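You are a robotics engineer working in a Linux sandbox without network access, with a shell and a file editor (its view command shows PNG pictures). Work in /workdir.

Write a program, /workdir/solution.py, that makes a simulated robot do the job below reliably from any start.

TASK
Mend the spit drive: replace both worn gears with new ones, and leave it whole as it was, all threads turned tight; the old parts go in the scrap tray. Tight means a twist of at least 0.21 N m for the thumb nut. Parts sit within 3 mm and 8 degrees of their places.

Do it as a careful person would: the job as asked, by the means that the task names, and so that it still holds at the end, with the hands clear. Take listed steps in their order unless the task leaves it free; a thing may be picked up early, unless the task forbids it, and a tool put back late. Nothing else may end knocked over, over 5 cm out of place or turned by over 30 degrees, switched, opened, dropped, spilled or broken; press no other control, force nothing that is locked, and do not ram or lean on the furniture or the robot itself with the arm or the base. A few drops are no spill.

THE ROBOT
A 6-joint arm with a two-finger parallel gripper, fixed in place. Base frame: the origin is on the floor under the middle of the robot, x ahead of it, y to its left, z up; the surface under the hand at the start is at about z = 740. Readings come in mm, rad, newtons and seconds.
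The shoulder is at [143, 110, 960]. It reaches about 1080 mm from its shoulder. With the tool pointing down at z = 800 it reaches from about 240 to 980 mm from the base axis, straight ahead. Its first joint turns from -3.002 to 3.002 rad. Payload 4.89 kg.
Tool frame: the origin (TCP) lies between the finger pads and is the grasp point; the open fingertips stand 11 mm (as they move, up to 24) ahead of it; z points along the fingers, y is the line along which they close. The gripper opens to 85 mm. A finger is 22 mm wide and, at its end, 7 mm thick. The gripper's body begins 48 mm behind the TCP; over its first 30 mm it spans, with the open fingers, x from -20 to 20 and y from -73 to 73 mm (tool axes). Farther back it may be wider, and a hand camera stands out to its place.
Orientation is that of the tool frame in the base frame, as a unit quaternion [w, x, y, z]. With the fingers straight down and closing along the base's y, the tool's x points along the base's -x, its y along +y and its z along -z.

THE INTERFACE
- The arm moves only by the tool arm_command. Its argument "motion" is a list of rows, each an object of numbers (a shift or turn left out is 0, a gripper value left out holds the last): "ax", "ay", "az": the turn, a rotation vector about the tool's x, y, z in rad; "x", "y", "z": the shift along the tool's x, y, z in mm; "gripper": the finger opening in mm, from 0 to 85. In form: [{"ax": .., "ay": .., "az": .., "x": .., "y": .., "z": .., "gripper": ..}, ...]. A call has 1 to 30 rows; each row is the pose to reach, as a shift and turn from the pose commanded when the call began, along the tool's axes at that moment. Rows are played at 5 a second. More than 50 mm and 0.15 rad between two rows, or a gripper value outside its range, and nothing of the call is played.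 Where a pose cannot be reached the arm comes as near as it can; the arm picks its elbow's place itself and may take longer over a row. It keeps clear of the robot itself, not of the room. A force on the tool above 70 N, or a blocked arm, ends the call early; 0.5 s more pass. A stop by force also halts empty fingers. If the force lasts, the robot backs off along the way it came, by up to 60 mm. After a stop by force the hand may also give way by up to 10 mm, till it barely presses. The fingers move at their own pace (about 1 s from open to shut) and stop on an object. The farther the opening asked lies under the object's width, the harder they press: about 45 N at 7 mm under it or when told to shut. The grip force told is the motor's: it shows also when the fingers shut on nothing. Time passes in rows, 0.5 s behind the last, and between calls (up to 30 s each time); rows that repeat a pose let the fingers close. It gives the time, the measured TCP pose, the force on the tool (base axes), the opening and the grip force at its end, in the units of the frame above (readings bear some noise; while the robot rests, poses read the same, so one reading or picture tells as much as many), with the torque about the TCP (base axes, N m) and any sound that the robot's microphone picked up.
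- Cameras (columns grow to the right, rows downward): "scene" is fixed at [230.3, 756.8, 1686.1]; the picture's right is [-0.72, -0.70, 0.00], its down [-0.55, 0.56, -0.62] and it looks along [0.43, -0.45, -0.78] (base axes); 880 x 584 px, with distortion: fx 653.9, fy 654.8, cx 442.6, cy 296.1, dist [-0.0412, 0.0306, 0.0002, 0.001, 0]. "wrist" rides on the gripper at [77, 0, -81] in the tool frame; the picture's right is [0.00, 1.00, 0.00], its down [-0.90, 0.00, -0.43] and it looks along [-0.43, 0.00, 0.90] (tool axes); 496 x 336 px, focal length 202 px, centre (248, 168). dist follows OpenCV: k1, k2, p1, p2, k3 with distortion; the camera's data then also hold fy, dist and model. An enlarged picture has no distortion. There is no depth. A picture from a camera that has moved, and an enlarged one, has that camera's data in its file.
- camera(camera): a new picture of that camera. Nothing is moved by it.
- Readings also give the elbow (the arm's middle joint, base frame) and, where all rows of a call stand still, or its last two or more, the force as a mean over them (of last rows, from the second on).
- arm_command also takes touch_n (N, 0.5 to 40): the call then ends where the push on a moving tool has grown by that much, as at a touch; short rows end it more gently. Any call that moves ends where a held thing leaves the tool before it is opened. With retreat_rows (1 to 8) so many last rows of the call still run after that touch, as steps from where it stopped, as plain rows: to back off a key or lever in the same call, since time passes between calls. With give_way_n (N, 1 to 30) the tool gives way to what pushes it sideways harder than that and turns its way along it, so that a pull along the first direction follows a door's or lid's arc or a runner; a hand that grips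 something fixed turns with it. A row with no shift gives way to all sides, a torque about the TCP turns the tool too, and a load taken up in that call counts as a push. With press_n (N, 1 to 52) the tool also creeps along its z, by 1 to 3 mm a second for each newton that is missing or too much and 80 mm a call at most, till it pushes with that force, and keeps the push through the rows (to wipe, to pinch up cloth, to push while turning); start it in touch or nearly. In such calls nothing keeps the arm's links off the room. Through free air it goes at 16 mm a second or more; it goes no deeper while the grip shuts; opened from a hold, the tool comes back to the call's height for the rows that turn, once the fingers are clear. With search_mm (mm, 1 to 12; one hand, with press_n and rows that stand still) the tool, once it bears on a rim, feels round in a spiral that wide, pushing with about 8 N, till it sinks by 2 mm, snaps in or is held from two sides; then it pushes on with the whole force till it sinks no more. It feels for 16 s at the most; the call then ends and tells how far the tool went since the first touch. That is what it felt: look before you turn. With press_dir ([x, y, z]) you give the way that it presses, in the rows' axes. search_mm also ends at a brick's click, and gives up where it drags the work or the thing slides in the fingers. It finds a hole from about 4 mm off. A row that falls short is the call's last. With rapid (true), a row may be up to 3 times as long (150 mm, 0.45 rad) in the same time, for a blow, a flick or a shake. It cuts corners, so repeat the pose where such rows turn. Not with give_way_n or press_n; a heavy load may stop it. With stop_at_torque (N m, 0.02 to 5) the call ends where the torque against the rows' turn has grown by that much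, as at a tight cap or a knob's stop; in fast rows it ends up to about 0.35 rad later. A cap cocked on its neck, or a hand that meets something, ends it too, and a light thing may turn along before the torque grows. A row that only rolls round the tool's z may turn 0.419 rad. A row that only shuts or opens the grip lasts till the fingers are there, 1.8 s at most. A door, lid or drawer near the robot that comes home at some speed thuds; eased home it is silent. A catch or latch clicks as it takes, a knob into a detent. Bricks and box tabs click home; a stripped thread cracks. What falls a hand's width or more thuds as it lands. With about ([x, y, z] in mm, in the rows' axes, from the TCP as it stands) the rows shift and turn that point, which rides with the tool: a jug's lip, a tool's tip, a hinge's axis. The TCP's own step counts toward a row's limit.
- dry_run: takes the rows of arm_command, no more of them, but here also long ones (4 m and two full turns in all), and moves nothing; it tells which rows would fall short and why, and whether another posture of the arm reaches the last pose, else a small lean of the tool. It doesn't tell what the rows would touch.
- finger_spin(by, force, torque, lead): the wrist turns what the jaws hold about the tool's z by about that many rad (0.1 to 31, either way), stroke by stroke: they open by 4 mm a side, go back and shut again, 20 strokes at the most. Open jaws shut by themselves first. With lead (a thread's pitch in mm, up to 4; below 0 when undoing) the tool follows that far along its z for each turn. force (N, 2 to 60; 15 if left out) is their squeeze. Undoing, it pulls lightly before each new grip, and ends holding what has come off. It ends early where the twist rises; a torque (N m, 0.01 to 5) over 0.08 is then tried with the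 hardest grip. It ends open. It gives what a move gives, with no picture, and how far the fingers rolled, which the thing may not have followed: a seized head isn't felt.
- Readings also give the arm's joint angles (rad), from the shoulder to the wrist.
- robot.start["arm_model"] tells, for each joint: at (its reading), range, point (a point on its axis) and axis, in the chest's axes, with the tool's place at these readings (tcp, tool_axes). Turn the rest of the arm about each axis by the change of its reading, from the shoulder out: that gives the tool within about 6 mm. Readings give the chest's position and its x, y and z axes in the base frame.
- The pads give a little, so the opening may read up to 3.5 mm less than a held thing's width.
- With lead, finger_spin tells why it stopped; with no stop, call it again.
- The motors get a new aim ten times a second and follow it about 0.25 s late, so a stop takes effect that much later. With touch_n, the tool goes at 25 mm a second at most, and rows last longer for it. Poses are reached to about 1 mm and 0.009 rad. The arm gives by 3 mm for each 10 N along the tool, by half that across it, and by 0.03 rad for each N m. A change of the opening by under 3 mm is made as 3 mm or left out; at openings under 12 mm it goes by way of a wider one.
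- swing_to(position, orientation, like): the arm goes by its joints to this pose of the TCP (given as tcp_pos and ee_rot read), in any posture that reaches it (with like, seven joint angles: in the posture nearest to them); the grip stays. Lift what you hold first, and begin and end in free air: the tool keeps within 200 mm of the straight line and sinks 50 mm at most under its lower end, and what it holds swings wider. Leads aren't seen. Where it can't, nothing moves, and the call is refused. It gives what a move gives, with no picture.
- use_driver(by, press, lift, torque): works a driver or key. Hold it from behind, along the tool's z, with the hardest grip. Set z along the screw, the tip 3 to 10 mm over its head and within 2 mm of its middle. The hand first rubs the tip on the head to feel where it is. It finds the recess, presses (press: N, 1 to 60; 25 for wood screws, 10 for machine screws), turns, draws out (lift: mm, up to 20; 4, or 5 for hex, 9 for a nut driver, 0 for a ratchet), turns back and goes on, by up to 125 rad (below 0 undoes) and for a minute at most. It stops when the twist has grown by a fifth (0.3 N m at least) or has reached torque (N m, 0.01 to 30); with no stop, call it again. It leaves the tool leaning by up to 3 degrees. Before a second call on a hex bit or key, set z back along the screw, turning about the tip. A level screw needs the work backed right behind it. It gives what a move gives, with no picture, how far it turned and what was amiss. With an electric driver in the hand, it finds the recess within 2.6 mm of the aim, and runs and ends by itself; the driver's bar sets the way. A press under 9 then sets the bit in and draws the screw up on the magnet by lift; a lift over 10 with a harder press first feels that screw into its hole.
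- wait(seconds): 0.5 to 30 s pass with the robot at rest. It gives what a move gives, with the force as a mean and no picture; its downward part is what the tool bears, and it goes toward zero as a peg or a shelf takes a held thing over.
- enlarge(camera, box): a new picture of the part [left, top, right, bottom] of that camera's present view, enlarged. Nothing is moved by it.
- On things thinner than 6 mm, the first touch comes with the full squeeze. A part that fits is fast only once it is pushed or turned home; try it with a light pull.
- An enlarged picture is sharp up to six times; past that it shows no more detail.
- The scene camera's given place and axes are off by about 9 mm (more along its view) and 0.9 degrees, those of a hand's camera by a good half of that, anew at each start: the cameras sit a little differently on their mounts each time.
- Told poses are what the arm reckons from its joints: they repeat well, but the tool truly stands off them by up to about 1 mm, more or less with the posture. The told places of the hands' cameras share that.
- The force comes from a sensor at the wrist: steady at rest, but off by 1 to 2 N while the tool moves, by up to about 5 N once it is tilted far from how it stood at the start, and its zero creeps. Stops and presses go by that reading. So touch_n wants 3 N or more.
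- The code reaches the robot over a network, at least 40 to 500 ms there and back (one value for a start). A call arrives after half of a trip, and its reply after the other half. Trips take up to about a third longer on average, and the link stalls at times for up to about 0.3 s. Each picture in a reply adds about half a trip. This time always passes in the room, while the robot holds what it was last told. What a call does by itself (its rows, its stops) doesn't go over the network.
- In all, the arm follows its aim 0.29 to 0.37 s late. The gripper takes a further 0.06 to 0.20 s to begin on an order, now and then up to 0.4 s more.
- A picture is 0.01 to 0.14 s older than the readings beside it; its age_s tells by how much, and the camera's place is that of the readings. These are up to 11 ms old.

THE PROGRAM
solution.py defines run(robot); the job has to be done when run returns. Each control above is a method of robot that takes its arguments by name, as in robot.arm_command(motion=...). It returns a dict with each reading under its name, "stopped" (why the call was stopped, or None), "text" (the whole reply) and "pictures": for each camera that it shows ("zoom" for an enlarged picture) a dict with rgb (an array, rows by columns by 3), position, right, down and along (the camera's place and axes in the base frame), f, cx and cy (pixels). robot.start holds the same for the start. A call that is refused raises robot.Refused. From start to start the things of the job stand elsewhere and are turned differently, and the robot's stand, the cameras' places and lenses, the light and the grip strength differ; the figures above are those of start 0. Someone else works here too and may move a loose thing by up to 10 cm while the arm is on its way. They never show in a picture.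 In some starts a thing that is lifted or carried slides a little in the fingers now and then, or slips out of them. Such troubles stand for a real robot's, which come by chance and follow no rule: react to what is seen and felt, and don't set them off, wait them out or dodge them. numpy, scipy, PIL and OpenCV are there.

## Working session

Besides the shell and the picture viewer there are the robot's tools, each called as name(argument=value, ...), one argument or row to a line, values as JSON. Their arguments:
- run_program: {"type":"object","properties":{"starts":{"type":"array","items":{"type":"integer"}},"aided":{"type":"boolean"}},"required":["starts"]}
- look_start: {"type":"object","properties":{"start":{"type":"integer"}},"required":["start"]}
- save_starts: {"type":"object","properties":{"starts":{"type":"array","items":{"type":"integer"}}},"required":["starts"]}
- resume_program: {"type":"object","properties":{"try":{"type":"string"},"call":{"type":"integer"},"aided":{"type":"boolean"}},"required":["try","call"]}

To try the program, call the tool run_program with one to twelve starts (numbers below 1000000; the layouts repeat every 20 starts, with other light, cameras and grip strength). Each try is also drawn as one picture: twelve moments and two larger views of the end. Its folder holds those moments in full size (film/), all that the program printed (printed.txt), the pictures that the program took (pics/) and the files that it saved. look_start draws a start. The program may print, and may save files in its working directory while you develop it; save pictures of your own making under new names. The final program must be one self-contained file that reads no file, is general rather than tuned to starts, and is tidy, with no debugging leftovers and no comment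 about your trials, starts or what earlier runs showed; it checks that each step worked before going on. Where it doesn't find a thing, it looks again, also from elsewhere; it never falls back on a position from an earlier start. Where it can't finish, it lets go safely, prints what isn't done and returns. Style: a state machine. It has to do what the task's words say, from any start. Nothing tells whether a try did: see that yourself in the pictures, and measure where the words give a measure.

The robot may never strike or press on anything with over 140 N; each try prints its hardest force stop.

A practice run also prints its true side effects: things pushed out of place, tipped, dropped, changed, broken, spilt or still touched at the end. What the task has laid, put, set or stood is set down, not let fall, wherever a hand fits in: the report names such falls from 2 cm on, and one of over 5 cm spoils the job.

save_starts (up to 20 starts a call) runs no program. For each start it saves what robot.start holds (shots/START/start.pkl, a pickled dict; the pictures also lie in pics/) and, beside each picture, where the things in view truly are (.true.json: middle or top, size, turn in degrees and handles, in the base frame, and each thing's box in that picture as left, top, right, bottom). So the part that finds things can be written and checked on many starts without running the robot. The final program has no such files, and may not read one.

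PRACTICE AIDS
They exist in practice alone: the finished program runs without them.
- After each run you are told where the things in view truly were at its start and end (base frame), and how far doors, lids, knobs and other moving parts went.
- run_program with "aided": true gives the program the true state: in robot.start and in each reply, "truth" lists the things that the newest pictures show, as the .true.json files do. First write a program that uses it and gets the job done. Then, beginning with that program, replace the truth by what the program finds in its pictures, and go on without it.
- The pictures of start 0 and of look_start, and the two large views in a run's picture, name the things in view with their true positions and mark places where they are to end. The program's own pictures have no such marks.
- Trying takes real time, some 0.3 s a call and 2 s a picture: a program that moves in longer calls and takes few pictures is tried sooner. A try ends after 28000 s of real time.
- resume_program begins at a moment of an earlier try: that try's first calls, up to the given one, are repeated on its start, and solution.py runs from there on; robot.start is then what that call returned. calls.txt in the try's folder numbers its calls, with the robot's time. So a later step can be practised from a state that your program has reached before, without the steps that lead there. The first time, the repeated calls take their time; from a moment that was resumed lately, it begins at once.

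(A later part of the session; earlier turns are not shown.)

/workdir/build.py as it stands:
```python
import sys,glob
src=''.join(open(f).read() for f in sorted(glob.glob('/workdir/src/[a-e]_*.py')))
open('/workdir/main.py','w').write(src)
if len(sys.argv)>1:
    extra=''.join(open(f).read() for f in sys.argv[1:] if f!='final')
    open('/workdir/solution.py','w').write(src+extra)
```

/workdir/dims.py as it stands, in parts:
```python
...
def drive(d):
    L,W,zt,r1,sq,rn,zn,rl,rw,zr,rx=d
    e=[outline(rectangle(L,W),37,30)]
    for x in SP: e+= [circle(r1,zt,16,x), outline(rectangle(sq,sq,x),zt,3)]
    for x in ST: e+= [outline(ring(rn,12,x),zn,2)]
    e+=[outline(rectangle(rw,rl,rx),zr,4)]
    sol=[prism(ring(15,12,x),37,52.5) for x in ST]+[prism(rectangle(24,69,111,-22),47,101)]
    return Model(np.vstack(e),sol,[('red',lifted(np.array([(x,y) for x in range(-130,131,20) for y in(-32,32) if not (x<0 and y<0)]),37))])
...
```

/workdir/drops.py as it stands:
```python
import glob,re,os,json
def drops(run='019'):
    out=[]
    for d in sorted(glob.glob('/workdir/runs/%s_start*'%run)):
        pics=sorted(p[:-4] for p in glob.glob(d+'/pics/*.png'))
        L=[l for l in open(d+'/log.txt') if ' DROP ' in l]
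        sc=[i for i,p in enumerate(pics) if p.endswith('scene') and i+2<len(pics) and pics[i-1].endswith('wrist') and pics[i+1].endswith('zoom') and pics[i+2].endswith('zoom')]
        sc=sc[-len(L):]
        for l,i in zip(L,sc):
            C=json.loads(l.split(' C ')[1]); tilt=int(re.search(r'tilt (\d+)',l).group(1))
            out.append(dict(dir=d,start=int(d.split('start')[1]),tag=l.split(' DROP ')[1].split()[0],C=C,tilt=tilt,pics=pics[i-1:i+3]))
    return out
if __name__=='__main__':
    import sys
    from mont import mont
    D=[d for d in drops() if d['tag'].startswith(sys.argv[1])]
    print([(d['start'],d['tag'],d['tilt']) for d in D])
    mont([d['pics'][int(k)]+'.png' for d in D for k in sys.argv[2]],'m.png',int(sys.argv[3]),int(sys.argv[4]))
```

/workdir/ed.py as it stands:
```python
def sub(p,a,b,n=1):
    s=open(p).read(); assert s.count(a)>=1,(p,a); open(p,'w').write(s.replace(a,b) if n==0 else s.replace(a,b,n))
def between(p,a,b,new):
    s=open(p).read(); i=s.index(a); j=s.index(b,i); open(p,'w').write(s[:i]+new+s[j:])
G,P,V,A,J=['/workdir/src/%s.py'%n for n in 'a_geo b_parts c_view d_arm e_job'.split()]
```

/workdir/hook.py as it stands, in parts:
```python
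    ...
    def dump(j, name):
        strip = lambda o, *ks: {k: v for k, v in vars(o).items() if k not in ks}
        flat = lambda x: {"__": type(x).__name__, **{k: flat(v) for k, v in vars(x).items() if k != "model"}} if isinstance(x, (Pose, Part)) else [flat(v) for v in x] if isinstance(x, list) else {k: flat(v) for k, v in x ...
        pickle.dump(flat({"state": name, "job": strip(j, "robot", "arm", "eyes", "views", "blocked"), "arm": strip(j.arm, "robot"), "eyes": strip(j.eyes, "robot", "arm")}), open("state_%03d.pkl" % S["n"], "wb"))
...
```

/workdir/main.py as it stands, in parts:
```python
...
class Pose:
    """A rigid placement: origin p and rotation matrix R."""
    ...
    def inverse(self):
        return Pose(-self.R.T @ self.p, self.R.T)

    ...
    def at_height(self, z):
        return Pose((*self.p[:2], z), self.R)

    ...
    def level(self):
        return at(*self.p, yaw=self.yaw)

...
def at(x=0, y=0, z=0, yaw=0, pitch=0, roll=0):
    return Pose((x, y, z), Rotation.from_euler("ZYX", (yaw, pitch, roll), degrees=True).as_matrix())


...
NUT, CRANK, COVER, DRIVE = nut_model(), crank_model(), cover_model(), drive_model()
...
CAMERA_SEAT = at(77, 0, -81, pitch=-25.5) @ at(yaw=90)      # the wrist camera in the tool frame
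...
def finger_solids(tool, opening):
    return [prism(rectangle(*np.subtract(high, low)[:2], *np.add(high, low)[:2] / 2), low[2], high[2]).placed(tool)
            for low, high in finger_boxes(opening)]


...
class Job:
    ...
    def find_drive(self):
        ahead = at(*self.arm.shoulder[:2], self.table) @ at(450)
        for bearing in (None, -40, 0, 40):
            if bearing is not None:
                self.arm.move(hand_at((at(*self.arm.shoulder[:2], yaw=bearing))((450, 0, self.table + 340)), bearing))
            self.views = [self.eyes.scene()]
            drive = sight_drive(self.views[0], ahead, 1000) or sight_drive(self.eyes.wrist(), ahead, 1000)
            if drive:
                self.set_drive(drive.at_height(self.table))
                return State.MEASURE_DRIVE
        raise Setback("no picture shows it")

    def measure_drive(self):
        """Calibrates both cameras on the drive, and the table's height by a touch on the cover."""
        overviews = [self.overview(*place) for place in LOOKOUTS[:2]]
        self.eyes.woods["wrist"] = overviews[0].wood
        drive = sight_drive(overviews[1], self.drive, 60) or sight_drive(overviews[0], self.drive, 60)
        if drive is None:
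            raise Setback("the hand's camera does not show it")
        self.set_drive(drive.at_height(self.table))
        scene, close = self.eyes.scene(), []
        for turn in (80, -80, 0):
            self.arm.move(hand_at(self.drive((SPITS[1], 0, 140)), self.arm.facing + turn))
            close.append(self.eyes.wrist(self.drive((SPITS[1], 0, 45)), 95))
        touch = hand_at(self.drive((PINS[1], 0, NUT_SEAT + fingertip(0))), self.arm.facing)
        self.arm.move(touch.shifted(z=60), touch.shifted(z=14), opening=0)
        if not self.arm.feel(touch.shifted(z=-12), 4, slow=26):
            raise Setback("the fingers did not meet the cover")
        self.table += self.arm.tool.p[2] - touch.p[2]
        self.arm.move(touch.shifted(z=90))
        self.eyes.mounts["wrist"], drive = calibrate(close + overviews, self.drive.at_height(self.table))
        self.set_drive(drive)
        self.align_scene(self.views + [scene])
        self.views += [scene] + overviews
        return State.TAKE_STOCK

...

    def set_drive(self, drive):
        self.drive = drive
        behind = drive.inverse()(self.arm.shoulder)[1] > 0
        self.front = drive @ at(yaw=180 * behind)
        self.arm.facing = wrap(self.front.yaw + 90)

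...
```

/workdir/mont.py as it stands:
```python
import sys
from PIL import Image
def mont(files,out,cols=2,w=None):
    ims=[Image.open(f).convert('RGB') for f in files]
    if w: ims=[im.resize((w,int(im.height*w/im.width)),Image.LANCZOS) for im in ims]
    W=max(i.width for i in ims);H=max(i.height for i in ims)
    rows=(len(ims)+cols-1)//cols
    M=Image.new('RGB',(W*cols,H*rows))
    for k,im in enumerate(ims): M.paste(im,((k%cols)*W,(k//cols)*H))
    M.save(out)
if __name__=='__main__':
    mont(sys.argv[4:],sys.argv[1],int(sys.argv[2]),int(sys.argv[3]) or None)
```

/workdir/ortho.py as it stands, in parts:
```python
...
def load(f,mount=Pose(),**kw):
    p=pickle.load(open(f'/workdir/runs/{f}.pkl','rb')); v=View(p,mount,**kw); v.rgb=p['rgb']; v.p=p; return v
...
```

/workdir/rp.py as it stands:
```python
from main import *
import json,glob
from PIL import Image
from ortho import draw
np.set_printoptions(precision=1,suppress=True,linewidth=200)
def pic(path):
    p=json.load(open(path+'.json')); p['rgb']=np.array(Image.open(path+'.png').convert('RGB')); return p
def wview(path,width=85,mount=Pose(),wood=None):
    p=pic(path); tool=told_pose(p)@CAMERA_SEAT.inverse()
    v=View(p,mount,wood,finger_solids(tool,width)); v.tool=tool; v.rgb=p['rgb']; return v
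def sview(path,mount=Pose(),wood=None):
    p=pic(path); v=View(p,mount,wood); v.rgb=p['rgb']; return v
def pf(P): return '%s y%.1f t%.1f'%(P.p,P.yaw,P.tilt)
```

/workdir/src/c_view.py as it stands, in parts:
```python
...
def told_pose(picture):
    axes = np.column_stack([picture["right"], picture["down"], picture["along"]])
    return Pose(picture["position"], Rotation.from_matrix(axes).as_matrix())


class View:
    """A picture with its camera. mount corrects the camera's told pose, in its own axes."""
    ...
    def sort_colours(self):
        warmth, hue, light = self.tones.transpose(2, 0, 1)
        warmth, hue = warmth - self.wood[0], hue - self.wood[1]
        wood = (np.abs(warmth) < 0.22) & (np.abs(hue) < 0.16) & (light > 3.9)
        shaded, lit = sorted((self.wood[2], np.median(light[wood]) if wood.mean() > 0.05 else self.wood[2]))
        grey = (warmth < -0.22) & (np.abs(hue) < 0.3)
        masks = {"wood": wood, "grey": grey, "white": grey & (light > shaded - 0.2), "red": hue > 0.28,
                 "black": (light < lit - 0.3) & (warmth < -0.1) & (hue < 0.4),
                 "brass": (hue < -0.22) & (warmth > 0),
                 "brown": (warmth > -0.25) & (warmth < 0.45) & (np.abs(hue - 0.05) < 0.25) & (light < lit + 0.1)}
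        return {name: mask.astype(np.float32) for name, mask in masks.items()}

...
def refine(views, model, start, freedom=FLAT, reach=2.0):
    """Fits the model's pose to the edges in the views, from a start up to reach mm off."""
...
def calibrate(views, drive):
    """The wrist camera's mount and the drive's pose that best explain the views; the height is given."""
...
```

View /workdir/m2.png

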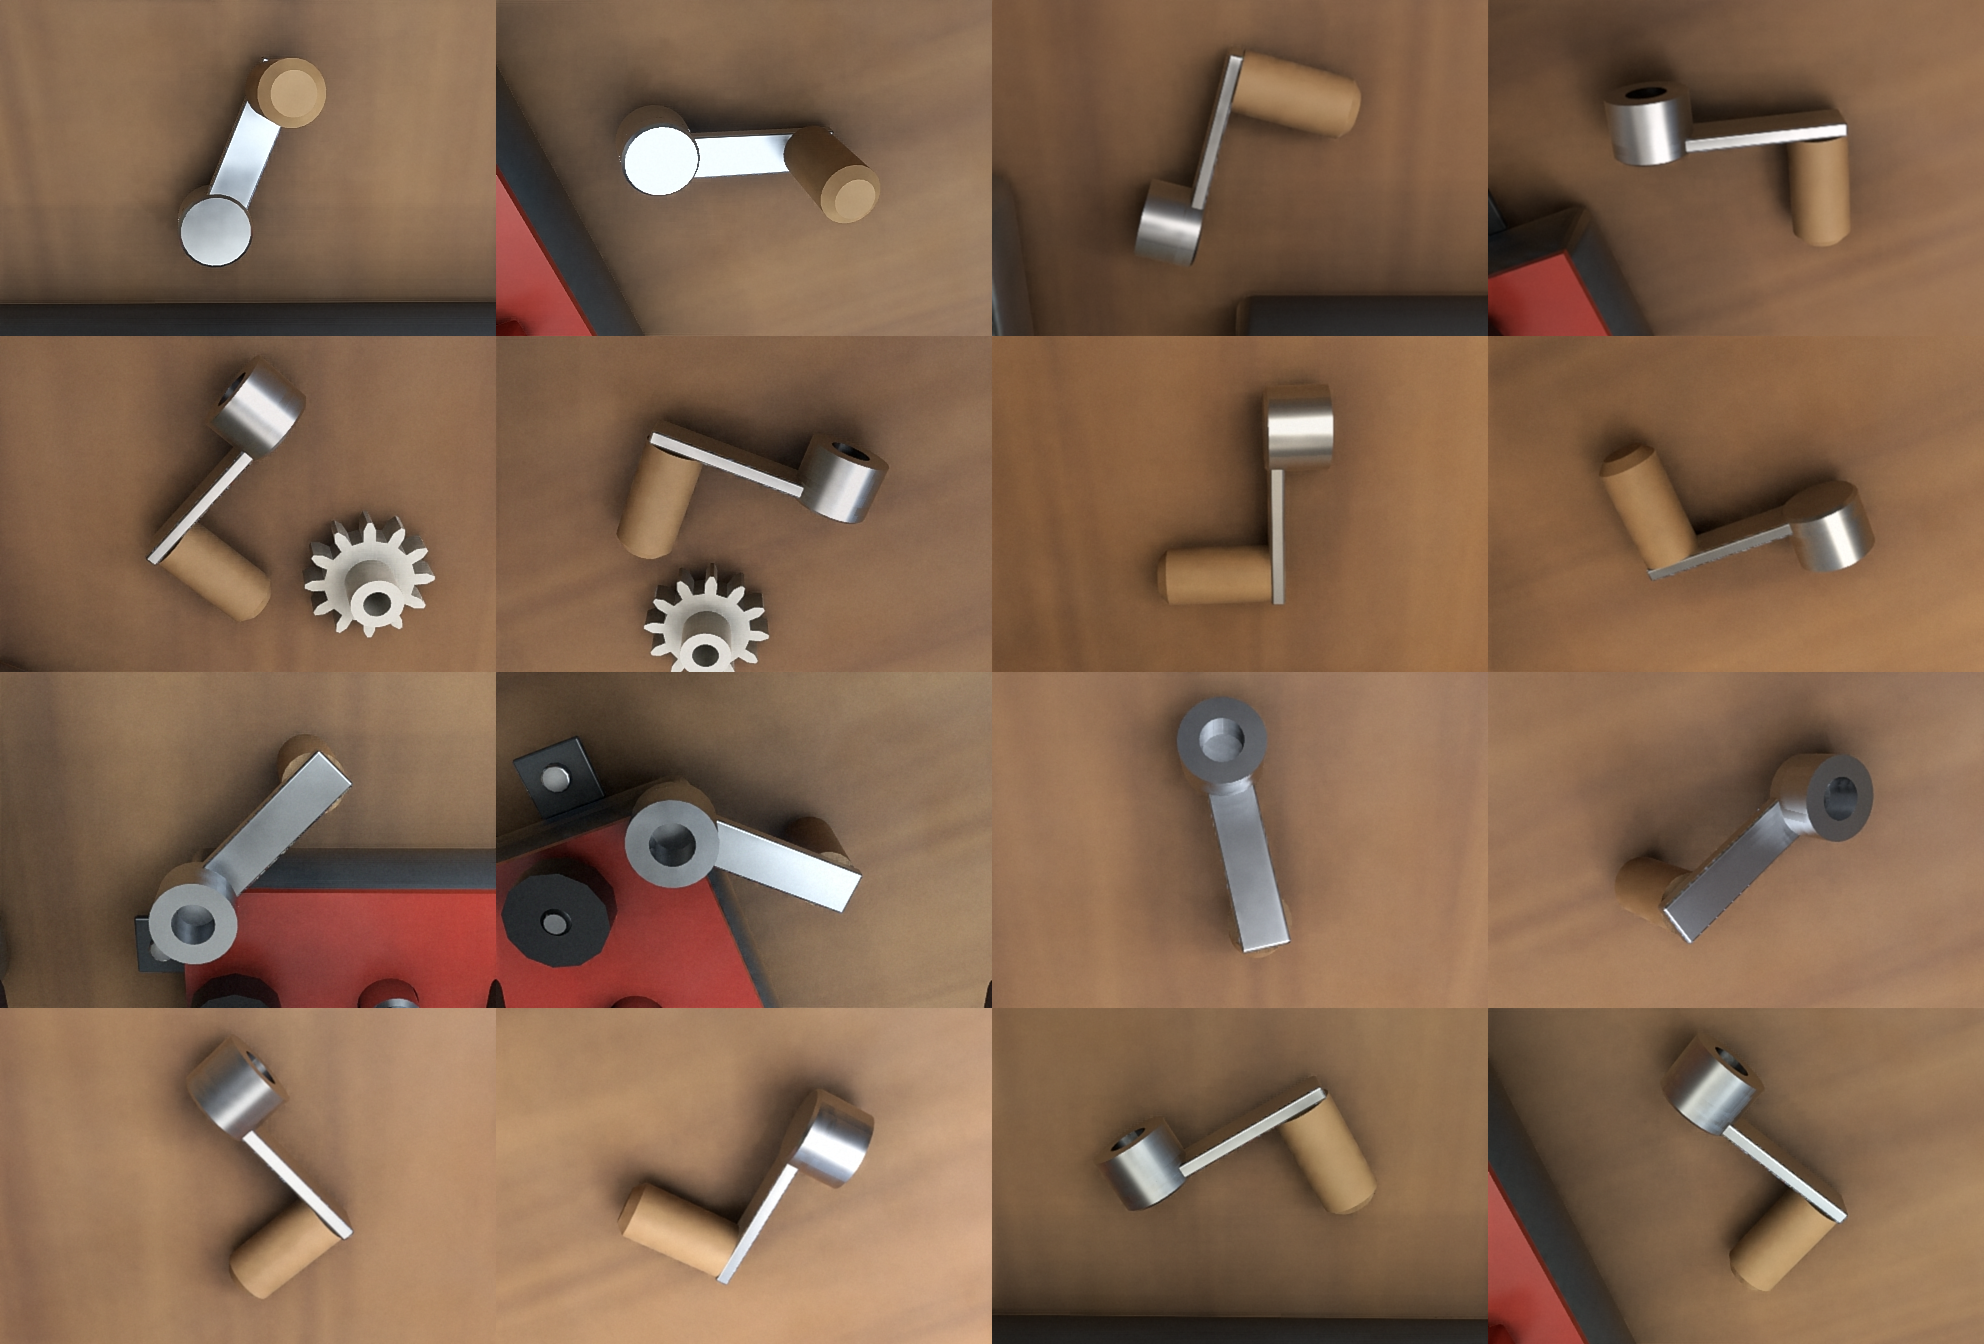

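```bash
cd /workdir; python3 - <<'E'
from drops import *
from mont import mont
D=[d for d in drops() if d['tag'].startswith('gear') and d['tilt']>0]
mont([d['pics'][k]+'.png' for d in D for k in (0,2,3)],'m.png',6,330)
E
cat ortho.py | head -50; cat dims3.py | head -60
```

```text
from main import *
import pickle
def load(f,mount=Pose(),**kw):
    p=pickle.load(open(f'/workdir/runs/{f}.pkl','rb')); v=View(p,mount,**kw); v.rgb=p['rgb']; v.p=p; return v
def ortho(v,pose,half,k):
    t=(np.arange(int(2*half*k))+0.5)/k-half
    X,Y=np.meshgrid(t,-t); P=pose(np.dstack([X,Y,0*X]))
    im=cv2.remap(v.rgb,v.project(P).astype('f4'),None,cv2.INTER_CUBIC)[...,::-1].copy()
    for g in range(-int(half)//5*5,int(half)+1,5):
        for h in range(-int(half)//5*5,int(half)+1,5): cv2.circle(im,(int((g+half)*k),int((half-h)*k)),1,(0,255,0),-1)
    return im
def draw(v,model,pose,k=2,reach=2):
    im=cv2.resize(v.rgb[...,::-1],None,fx=k,fy=k,interpolation=cv2.INTER_CUBIC)
    vis=v.shows(pose(model.edges[:,:3])); eye=pose.inverse()(v.camera.p)
    for s in model.solids: vis&=~s.hides(model.edges[:,:3],eye)
    pts,n,f,_=v.match(model,pose,reach)
    for u in v.project(pose(model.edges[vis,:3])): cv2.circle(im,tuple(int(x) for x in (u+.5)*k),1,(255,0,255),-1)
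    for u in v.project(pose(pts)): cv2.circle(im,tuple(int(x) for x in (u+.5)*k),1,(0,255,0),-1)
    return im
def tr(v,name,near=None):
    c=[t for t in v.p['truth'] if t['name']==name and 'centre' in t]
    near=v.p['tcp'] if near is None else near
    return min(c,key=lambda t:np.linalg.norm(np.array(t['centre'][:2])-near[:2]))
from dims2 import *
import glob
def nut(d):
    r,zt,rb,zb=d
    return Model(np.vstack([outline(ring(r,12),zt,3),outline(ring(r,12),zb,2),circle(rb,zt,16)]),[prism(ring(r,12),zb-1,zt)],[('black',lifted(ring(10,12),16))],30)
cases=[]
for s in STARTS:
    v=ld(f'014_start{s}/nut0',45,CAL[s][0]);v2=ld(f'014_start{s}/crank0',45,CAL[s][0]); cases.append([[v,v2],CAL[s][1]@at(154,0,37),FLAT])
n=fitdims(nut,[15,16,4.3,3],cases,names='r zt rb zb')
def rounded(L,W,r):
    a=np.radians(np.arange(0,91,30)); q=[]
    for k,(sx,sy) in enumerate(((1,1),(-1,1),(-1,-1),(1,-1))):
        q+=[(sx*(L/2-r)+r*np.cos(t+k*np.pi/2),sy*(W/2-r)+r*np.sin(t+k*np.pi/2)) for t in a]
    return np.array(q)
def sides(L,W,z,n,cut):
    c=rectangle(L,W); out=[]
    for a,b in zip(c,np.roll(c,-1,0)):
        u=unit(b-a); out.append(outline(np.array([a+cut*u,b-cut*u]),z,n,False))
    return np.vstack(out)
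def tray(d):
    L,W,z,L2,W2=d
    return Model(np.vstack([sides(L,W,z,16,8),sides(L2,W2,z,8,8)]),[],[('grey',lifted(ring(30,12),4))],180)
cases=[];ims=[]
for s in STARTS:
    v=ld(f'014_start{s}/tray',30,CAL[s][0]); t=tr(v,'scrap tray'); cases.append([[v,ld(f'014_start{s}/ov1',85,CAL[s][0])],at(*t['centre'][:2],740,t['yaw']),FLAT])
t=fitdims(tray,[130,100,30,124,94],cases,names='L W z L2 W2'); ims.append(draw(cases[3][0][0],tray(t),cases[3][1]))
def leaf(d):
    L,y0,y1,z1=d
    c=np.array([(-L/2,y0,0),(L/2,y0,0),(L/2,y1,z1),(-L/2,y1,z1)]); e=[]
    for a,b in zip(c,np.roll(c,-1,0)): e+=[np.r_[a+(b-a)*k/25,unit(b-a)] for k in range(1,25)]
    return Model(np.array(e),[],[('grey',c.mean(0)[None])])
cases=[]
for s in STARTS:
    vs=[ld(f'014_start{s}/{n}',w,CAL[s][0]) for n,w in(('ov1',85),('ov0',85),('cal1',85),('tray',30))]; t=[x for f in glob.glob(f'runs/014_start{s}/*.pkl') for x in pickle.load(open(f,'rb'))['truth'] if x['name']=='leaflet']
    if t: t=t[0]; cases.append([vs,at(*t['centre'][:2],740,t['yaw']),FLAT]); print(s,(CAL[s][1].inverse()@cases[-1][1]).p,t['yaw'],end=' ')
l=fitdims(leaf,[420,-96,38,265],cases,names='L y0 y1 z1',reach=3); ims.append(draw(cases[0][0][0],leaf(l),cases[0][1]))
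v=load('014_start1/sc1'); ims.append(draw(v,leaf(l),cases[0][1])[100:772,200:1192])
# start 4 calibration from open/closed pictures
cv2.imwrite('m.png',cv2.resize(np.hstack(ims),None,fx=.66,fy=.66,interpolation=cv2.INTER_AREA))
```

View /workdir/m.png

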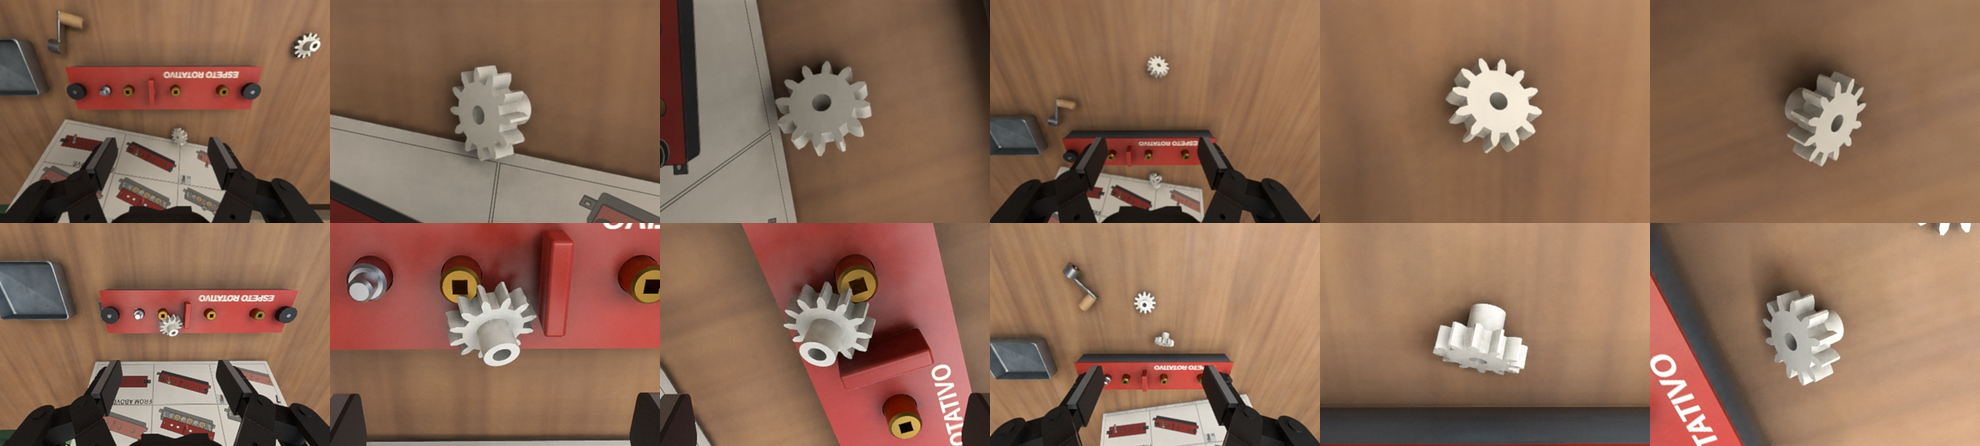

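```bash
cd /workdir; ls runs/018_start10/pics | grep png | tr '\n' ' '; python3 - <<'E'
import glob
from mont import mont
f=[]
for s in (10,11,14):
    p=sorted(glob.glob('runs/018_start%d/pics/*.png'%s)); w=[i for i,x in enumerate(p) if x.endswith('wrist.png') and int(x.split('/')[-1][:3])>100]
    f+=[p[w[0]-1],p[w[0]],p[w[1]+1],p[w[1]+2]]
mont(f,'m.png',4,496)
E
```

```text
000_scene.png 000_wrist.png 001_scene.png 004_wrist.png 006_wrist.png 007_scene.png 009_zoom.png 013_zoom.png 015_zoom.png 022_zoom.png 035_zoom.png 079_zoom.png 119_wrist.png 130_zoom.png 137_wrist.png 143_wrist.png 144_zoom.png 146_zoom.png 149_zoom.png 155_zoom.png 161_zoom.png 163_zoom.png 169_wrist.png 176_wrist.png 177_zoom.png 179_zoom.png 181_zoom.png 188_zoom.png 193_zoom.png 195_wrist.png 202_wrist.png 207_wrist.png 209_zoom.png 216_zoom.png 252_zoom.png 254_zoom.png 260_zoom.png 293_zoom.png 295_zoom.png 301_zoom.png 314_zoom.png 316_wrist.png 317_zoom.png 318_zoom.png 
```

View /workdir/m.png

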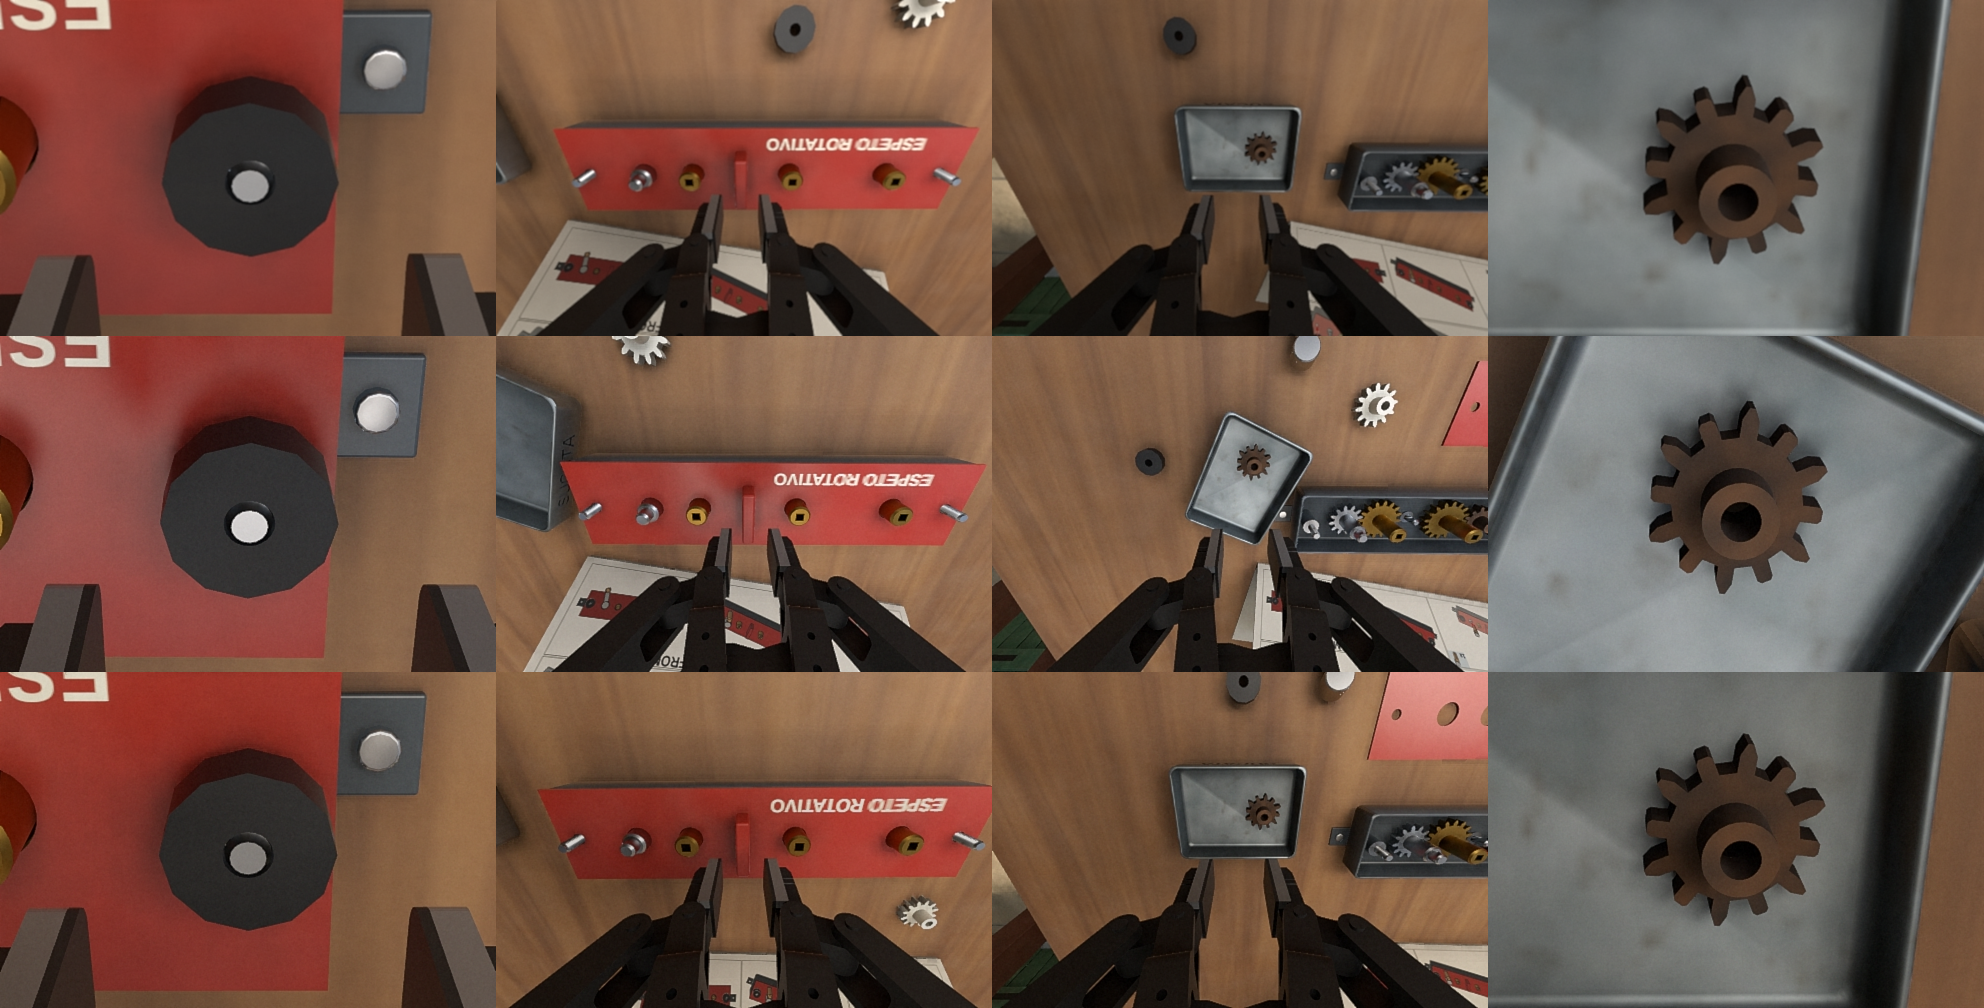

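```bash
cd /workdir
grep -n "level" src/c_view.py src/e_job.py | head
```

```text
src/c_view.py:140:        """The likeliest poses on a level grid about a pose, turned by up to swing either way."""
src/e_job.py:332:                seen = sightings(views[0], part.model, part.pose.level().at_height(self.table + rise), 70, 3, freedom=FREE)
src/e_job.py:470:        level = pose.level().at_height(self.table)
src/e_job.py:471:        return level @ at(z=3.3, roll=CRANK_REST) if part.model is CRANK else level
```

```bash
cd /workdir; python3 - <<'E'
from ed import *
sub(J,'''    def set_drive(self, drive):
        self.drive = drive
        behind = drive.inverse()(self.arm.shoulder)[1] > 0
        self.front = drive @ at(yaw=180 * behind)
''','''    def set_drive(self, drive):
        self.drive = drive.level().at_height(self.table)
        behind = self.drive.inverse()(self.arm.shoulder)[1] > 0
        self.front = self.drive @ at(yaw=180 * behind)
''')
sub(J,"self.set_drive(drive.at_height(self.table))","self.set_drive(drive)",0)
sub(V,"(light < lit + 0.1)}","(light < lit - 0.25)}")
E
python3 build.py
cat > offcal.py <<'E'
from rp import *
import pickle,os
def state(d,k=-1): return pickle.load(open(sorted(glob.glob(d+'/state_*.pkl'))[k],'rb'))
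def P_(x): return Pose(x['p'],x['R'])
def cal(d,level=True):
    f=d+'/offcal.pkl'
    if level and os.path.exists(f):
        m,dr,wood,slack=pickle.load(open(f,'rb')); return Pose(*m),Pose(*dr),wood,slack
    st=state(d); drive=P_(st['job']['drive']); slack=st['eyes']['slack']
    pics=sorted(p[:-4] for p in glob.glob(d+'/pics/*.png'))
    ov=[p for p in pics[2:] if p.endswith('wrist')][:2]; cl=[p for p in pics if p.endswith('zoom')][:3]
    wood=wview(ov[0]).wood
    views=[W(p,85,Pose(),wood,slack) for p in cl+ov]
    m,dr=calibrate(views,drive.level() if level else drive)
    fit=[round(float(refine([v],DRIVE,dr,(1e-3,0,0,0,0,0),1).fit),2) for v in views]
    print(d[-9:],'level' if level else 'tilt %.1f'%drive.tilt,'drive',dr.p,'%.2f'%dr.yaw,'mount',m.p,np.degrees(Rotation.from_matrix(m.R).as_rotvec()),fit)
    if level: pickle.dump(((m.p,m.R),(dr.p,dr.R),wood,slack),open(f,'wb'))
    return m,dr,wood,slack
def W(path,width,mount,wood,slack):
    p=pic(path); p['position']=np.array(p['position'])+slack; tool=told_pose(p)@CAMERA_SEAT.inverse()
    v=View(p,mount,wood,finger_solids(tool,width)); v.tool=tool; v.rgb=p['rgb']; return v
if __name__=='__main__':
    for d in sorted(glob.glob('runs/019_start*')):
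        cal(d,False); cal(d)
E
python3 offcal.py
```

```text
19_start1 tilt 0.4 drive [735.5 249.9 739.3] -90.01 mount [ 1.7 -2.5  6.4] [-0.1 -0.5  0.5] [0.93, 0.94, 0.95, 0.71, 0.78]
19_start1 level drive [735.2 249.8 739.3] -90.08 mount [ 1.9 -2.5  6.6] [-0.1 -0.6  0.5] [0.93, 0.96, 0.93, 0.74, 0.79]
9_start10 tilt 1.3 drive [685.9 351.7 740. ] -89.80 mount [ 2.4 -2.2 -8.3] [-0.1  0.   0.1] [0.9, 0.86, 0.9, 0.64, 0.72]
9_start10 level drive [685.  351.5 740. ] -89.85 mount [ 2.5 -2.2 -8. ] [-0.1  0.   0.1] [0.94, 0.89, 0.86, 0.66, 0.73]
9_start11 tilt 0.6 drive [634.4 300.4 739.7] -90.03 mount [-4.2 -0.7 -8.4] [-0.2  0.3 -0.4] [0.85, 0.92, 0.95, 0.74, 0.77]
9_start11 level drive [634.1 300.5 739.7] -89.98 mount [-4.4 -0.6 -8.5] [-0.2  0.3 -0.4] [0.92, 0.93, 0.95, 0.73, 0.77]
9_start16 tilt 0.9 drive [635.3 249.6 739.6] -90.12 mount [-1.  -4.4  4.1] [-0.2 -0.1  0.4] [0.87, 0.89, 0.85, 0.72, 0.76]
9_start16 level drive [634.7 249.7 739.6] -90.07 mount [-1.3 -4.3  4.1] [-0.2 -0.   0.4] [0.95, 0.9, 0.77, 0.74, 0.76]
9_start17 tilt 1.1 drive [685.8 250.4 739. ] -89.97 mount [0.5 2.9 3.2] [ 0.2 -0.5  0. ] [0.9, 0.89, 0.9, 0.68, 0.83]
9_start17 level drive [685.  250.4 739. ] -89.97 mount [0.4 3.  3.4] [ 0.3 -0.4  0. ] [0.94, 0.86, 0.9, 0.71, 0.81]
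9_start18 tilt 1.2 drive [635.9 249.4 740. ] -90.15 mount [-4.9 -0.5 -3.9] [-0.   0.5  0.1] [0.9, 0.92, 0.93, 0.75, 0.73]
9_start18 level drive [635.2 249.7 740. ] -90.01 mount [-5.4 -0.2 -4.1] [0.  0.6 0.1] [0.96, 0.95, 0.92, 0.76, 0.73]
9_start19 tilt 0.5 drive [735.6 299.  739.7] -90.16 mount [ 0.7 -5.1  1.4] [-0.6  0.5  0. ] [0.95, 0.87, 0.93, 0.73, 0.77]
9_start19 level drive [735.6 299.3 739.7] -90.03 mount [ 0.3 -5.   1.2] [-0.6  0.6  0. ] [0.97, 0.88, 0.94, 0.72, 0.78]
19_start9 tilt 0.5 drive [685.2 350.5 738.9] -89.99 mount [ 5.6 -3.3 -7.9] [-0.5 -0.1 -0.5] [0.98, 0.95, 0.95, 0.68, 0.74]
19_start9 level drive [684.9 350.3 738.9] -90.06 mount [ 5.8 -3.3 -7.6] [-0.5 -0.2 -0.5] [0.99, 0.95, 0.95, 0.7, 0.75]
```

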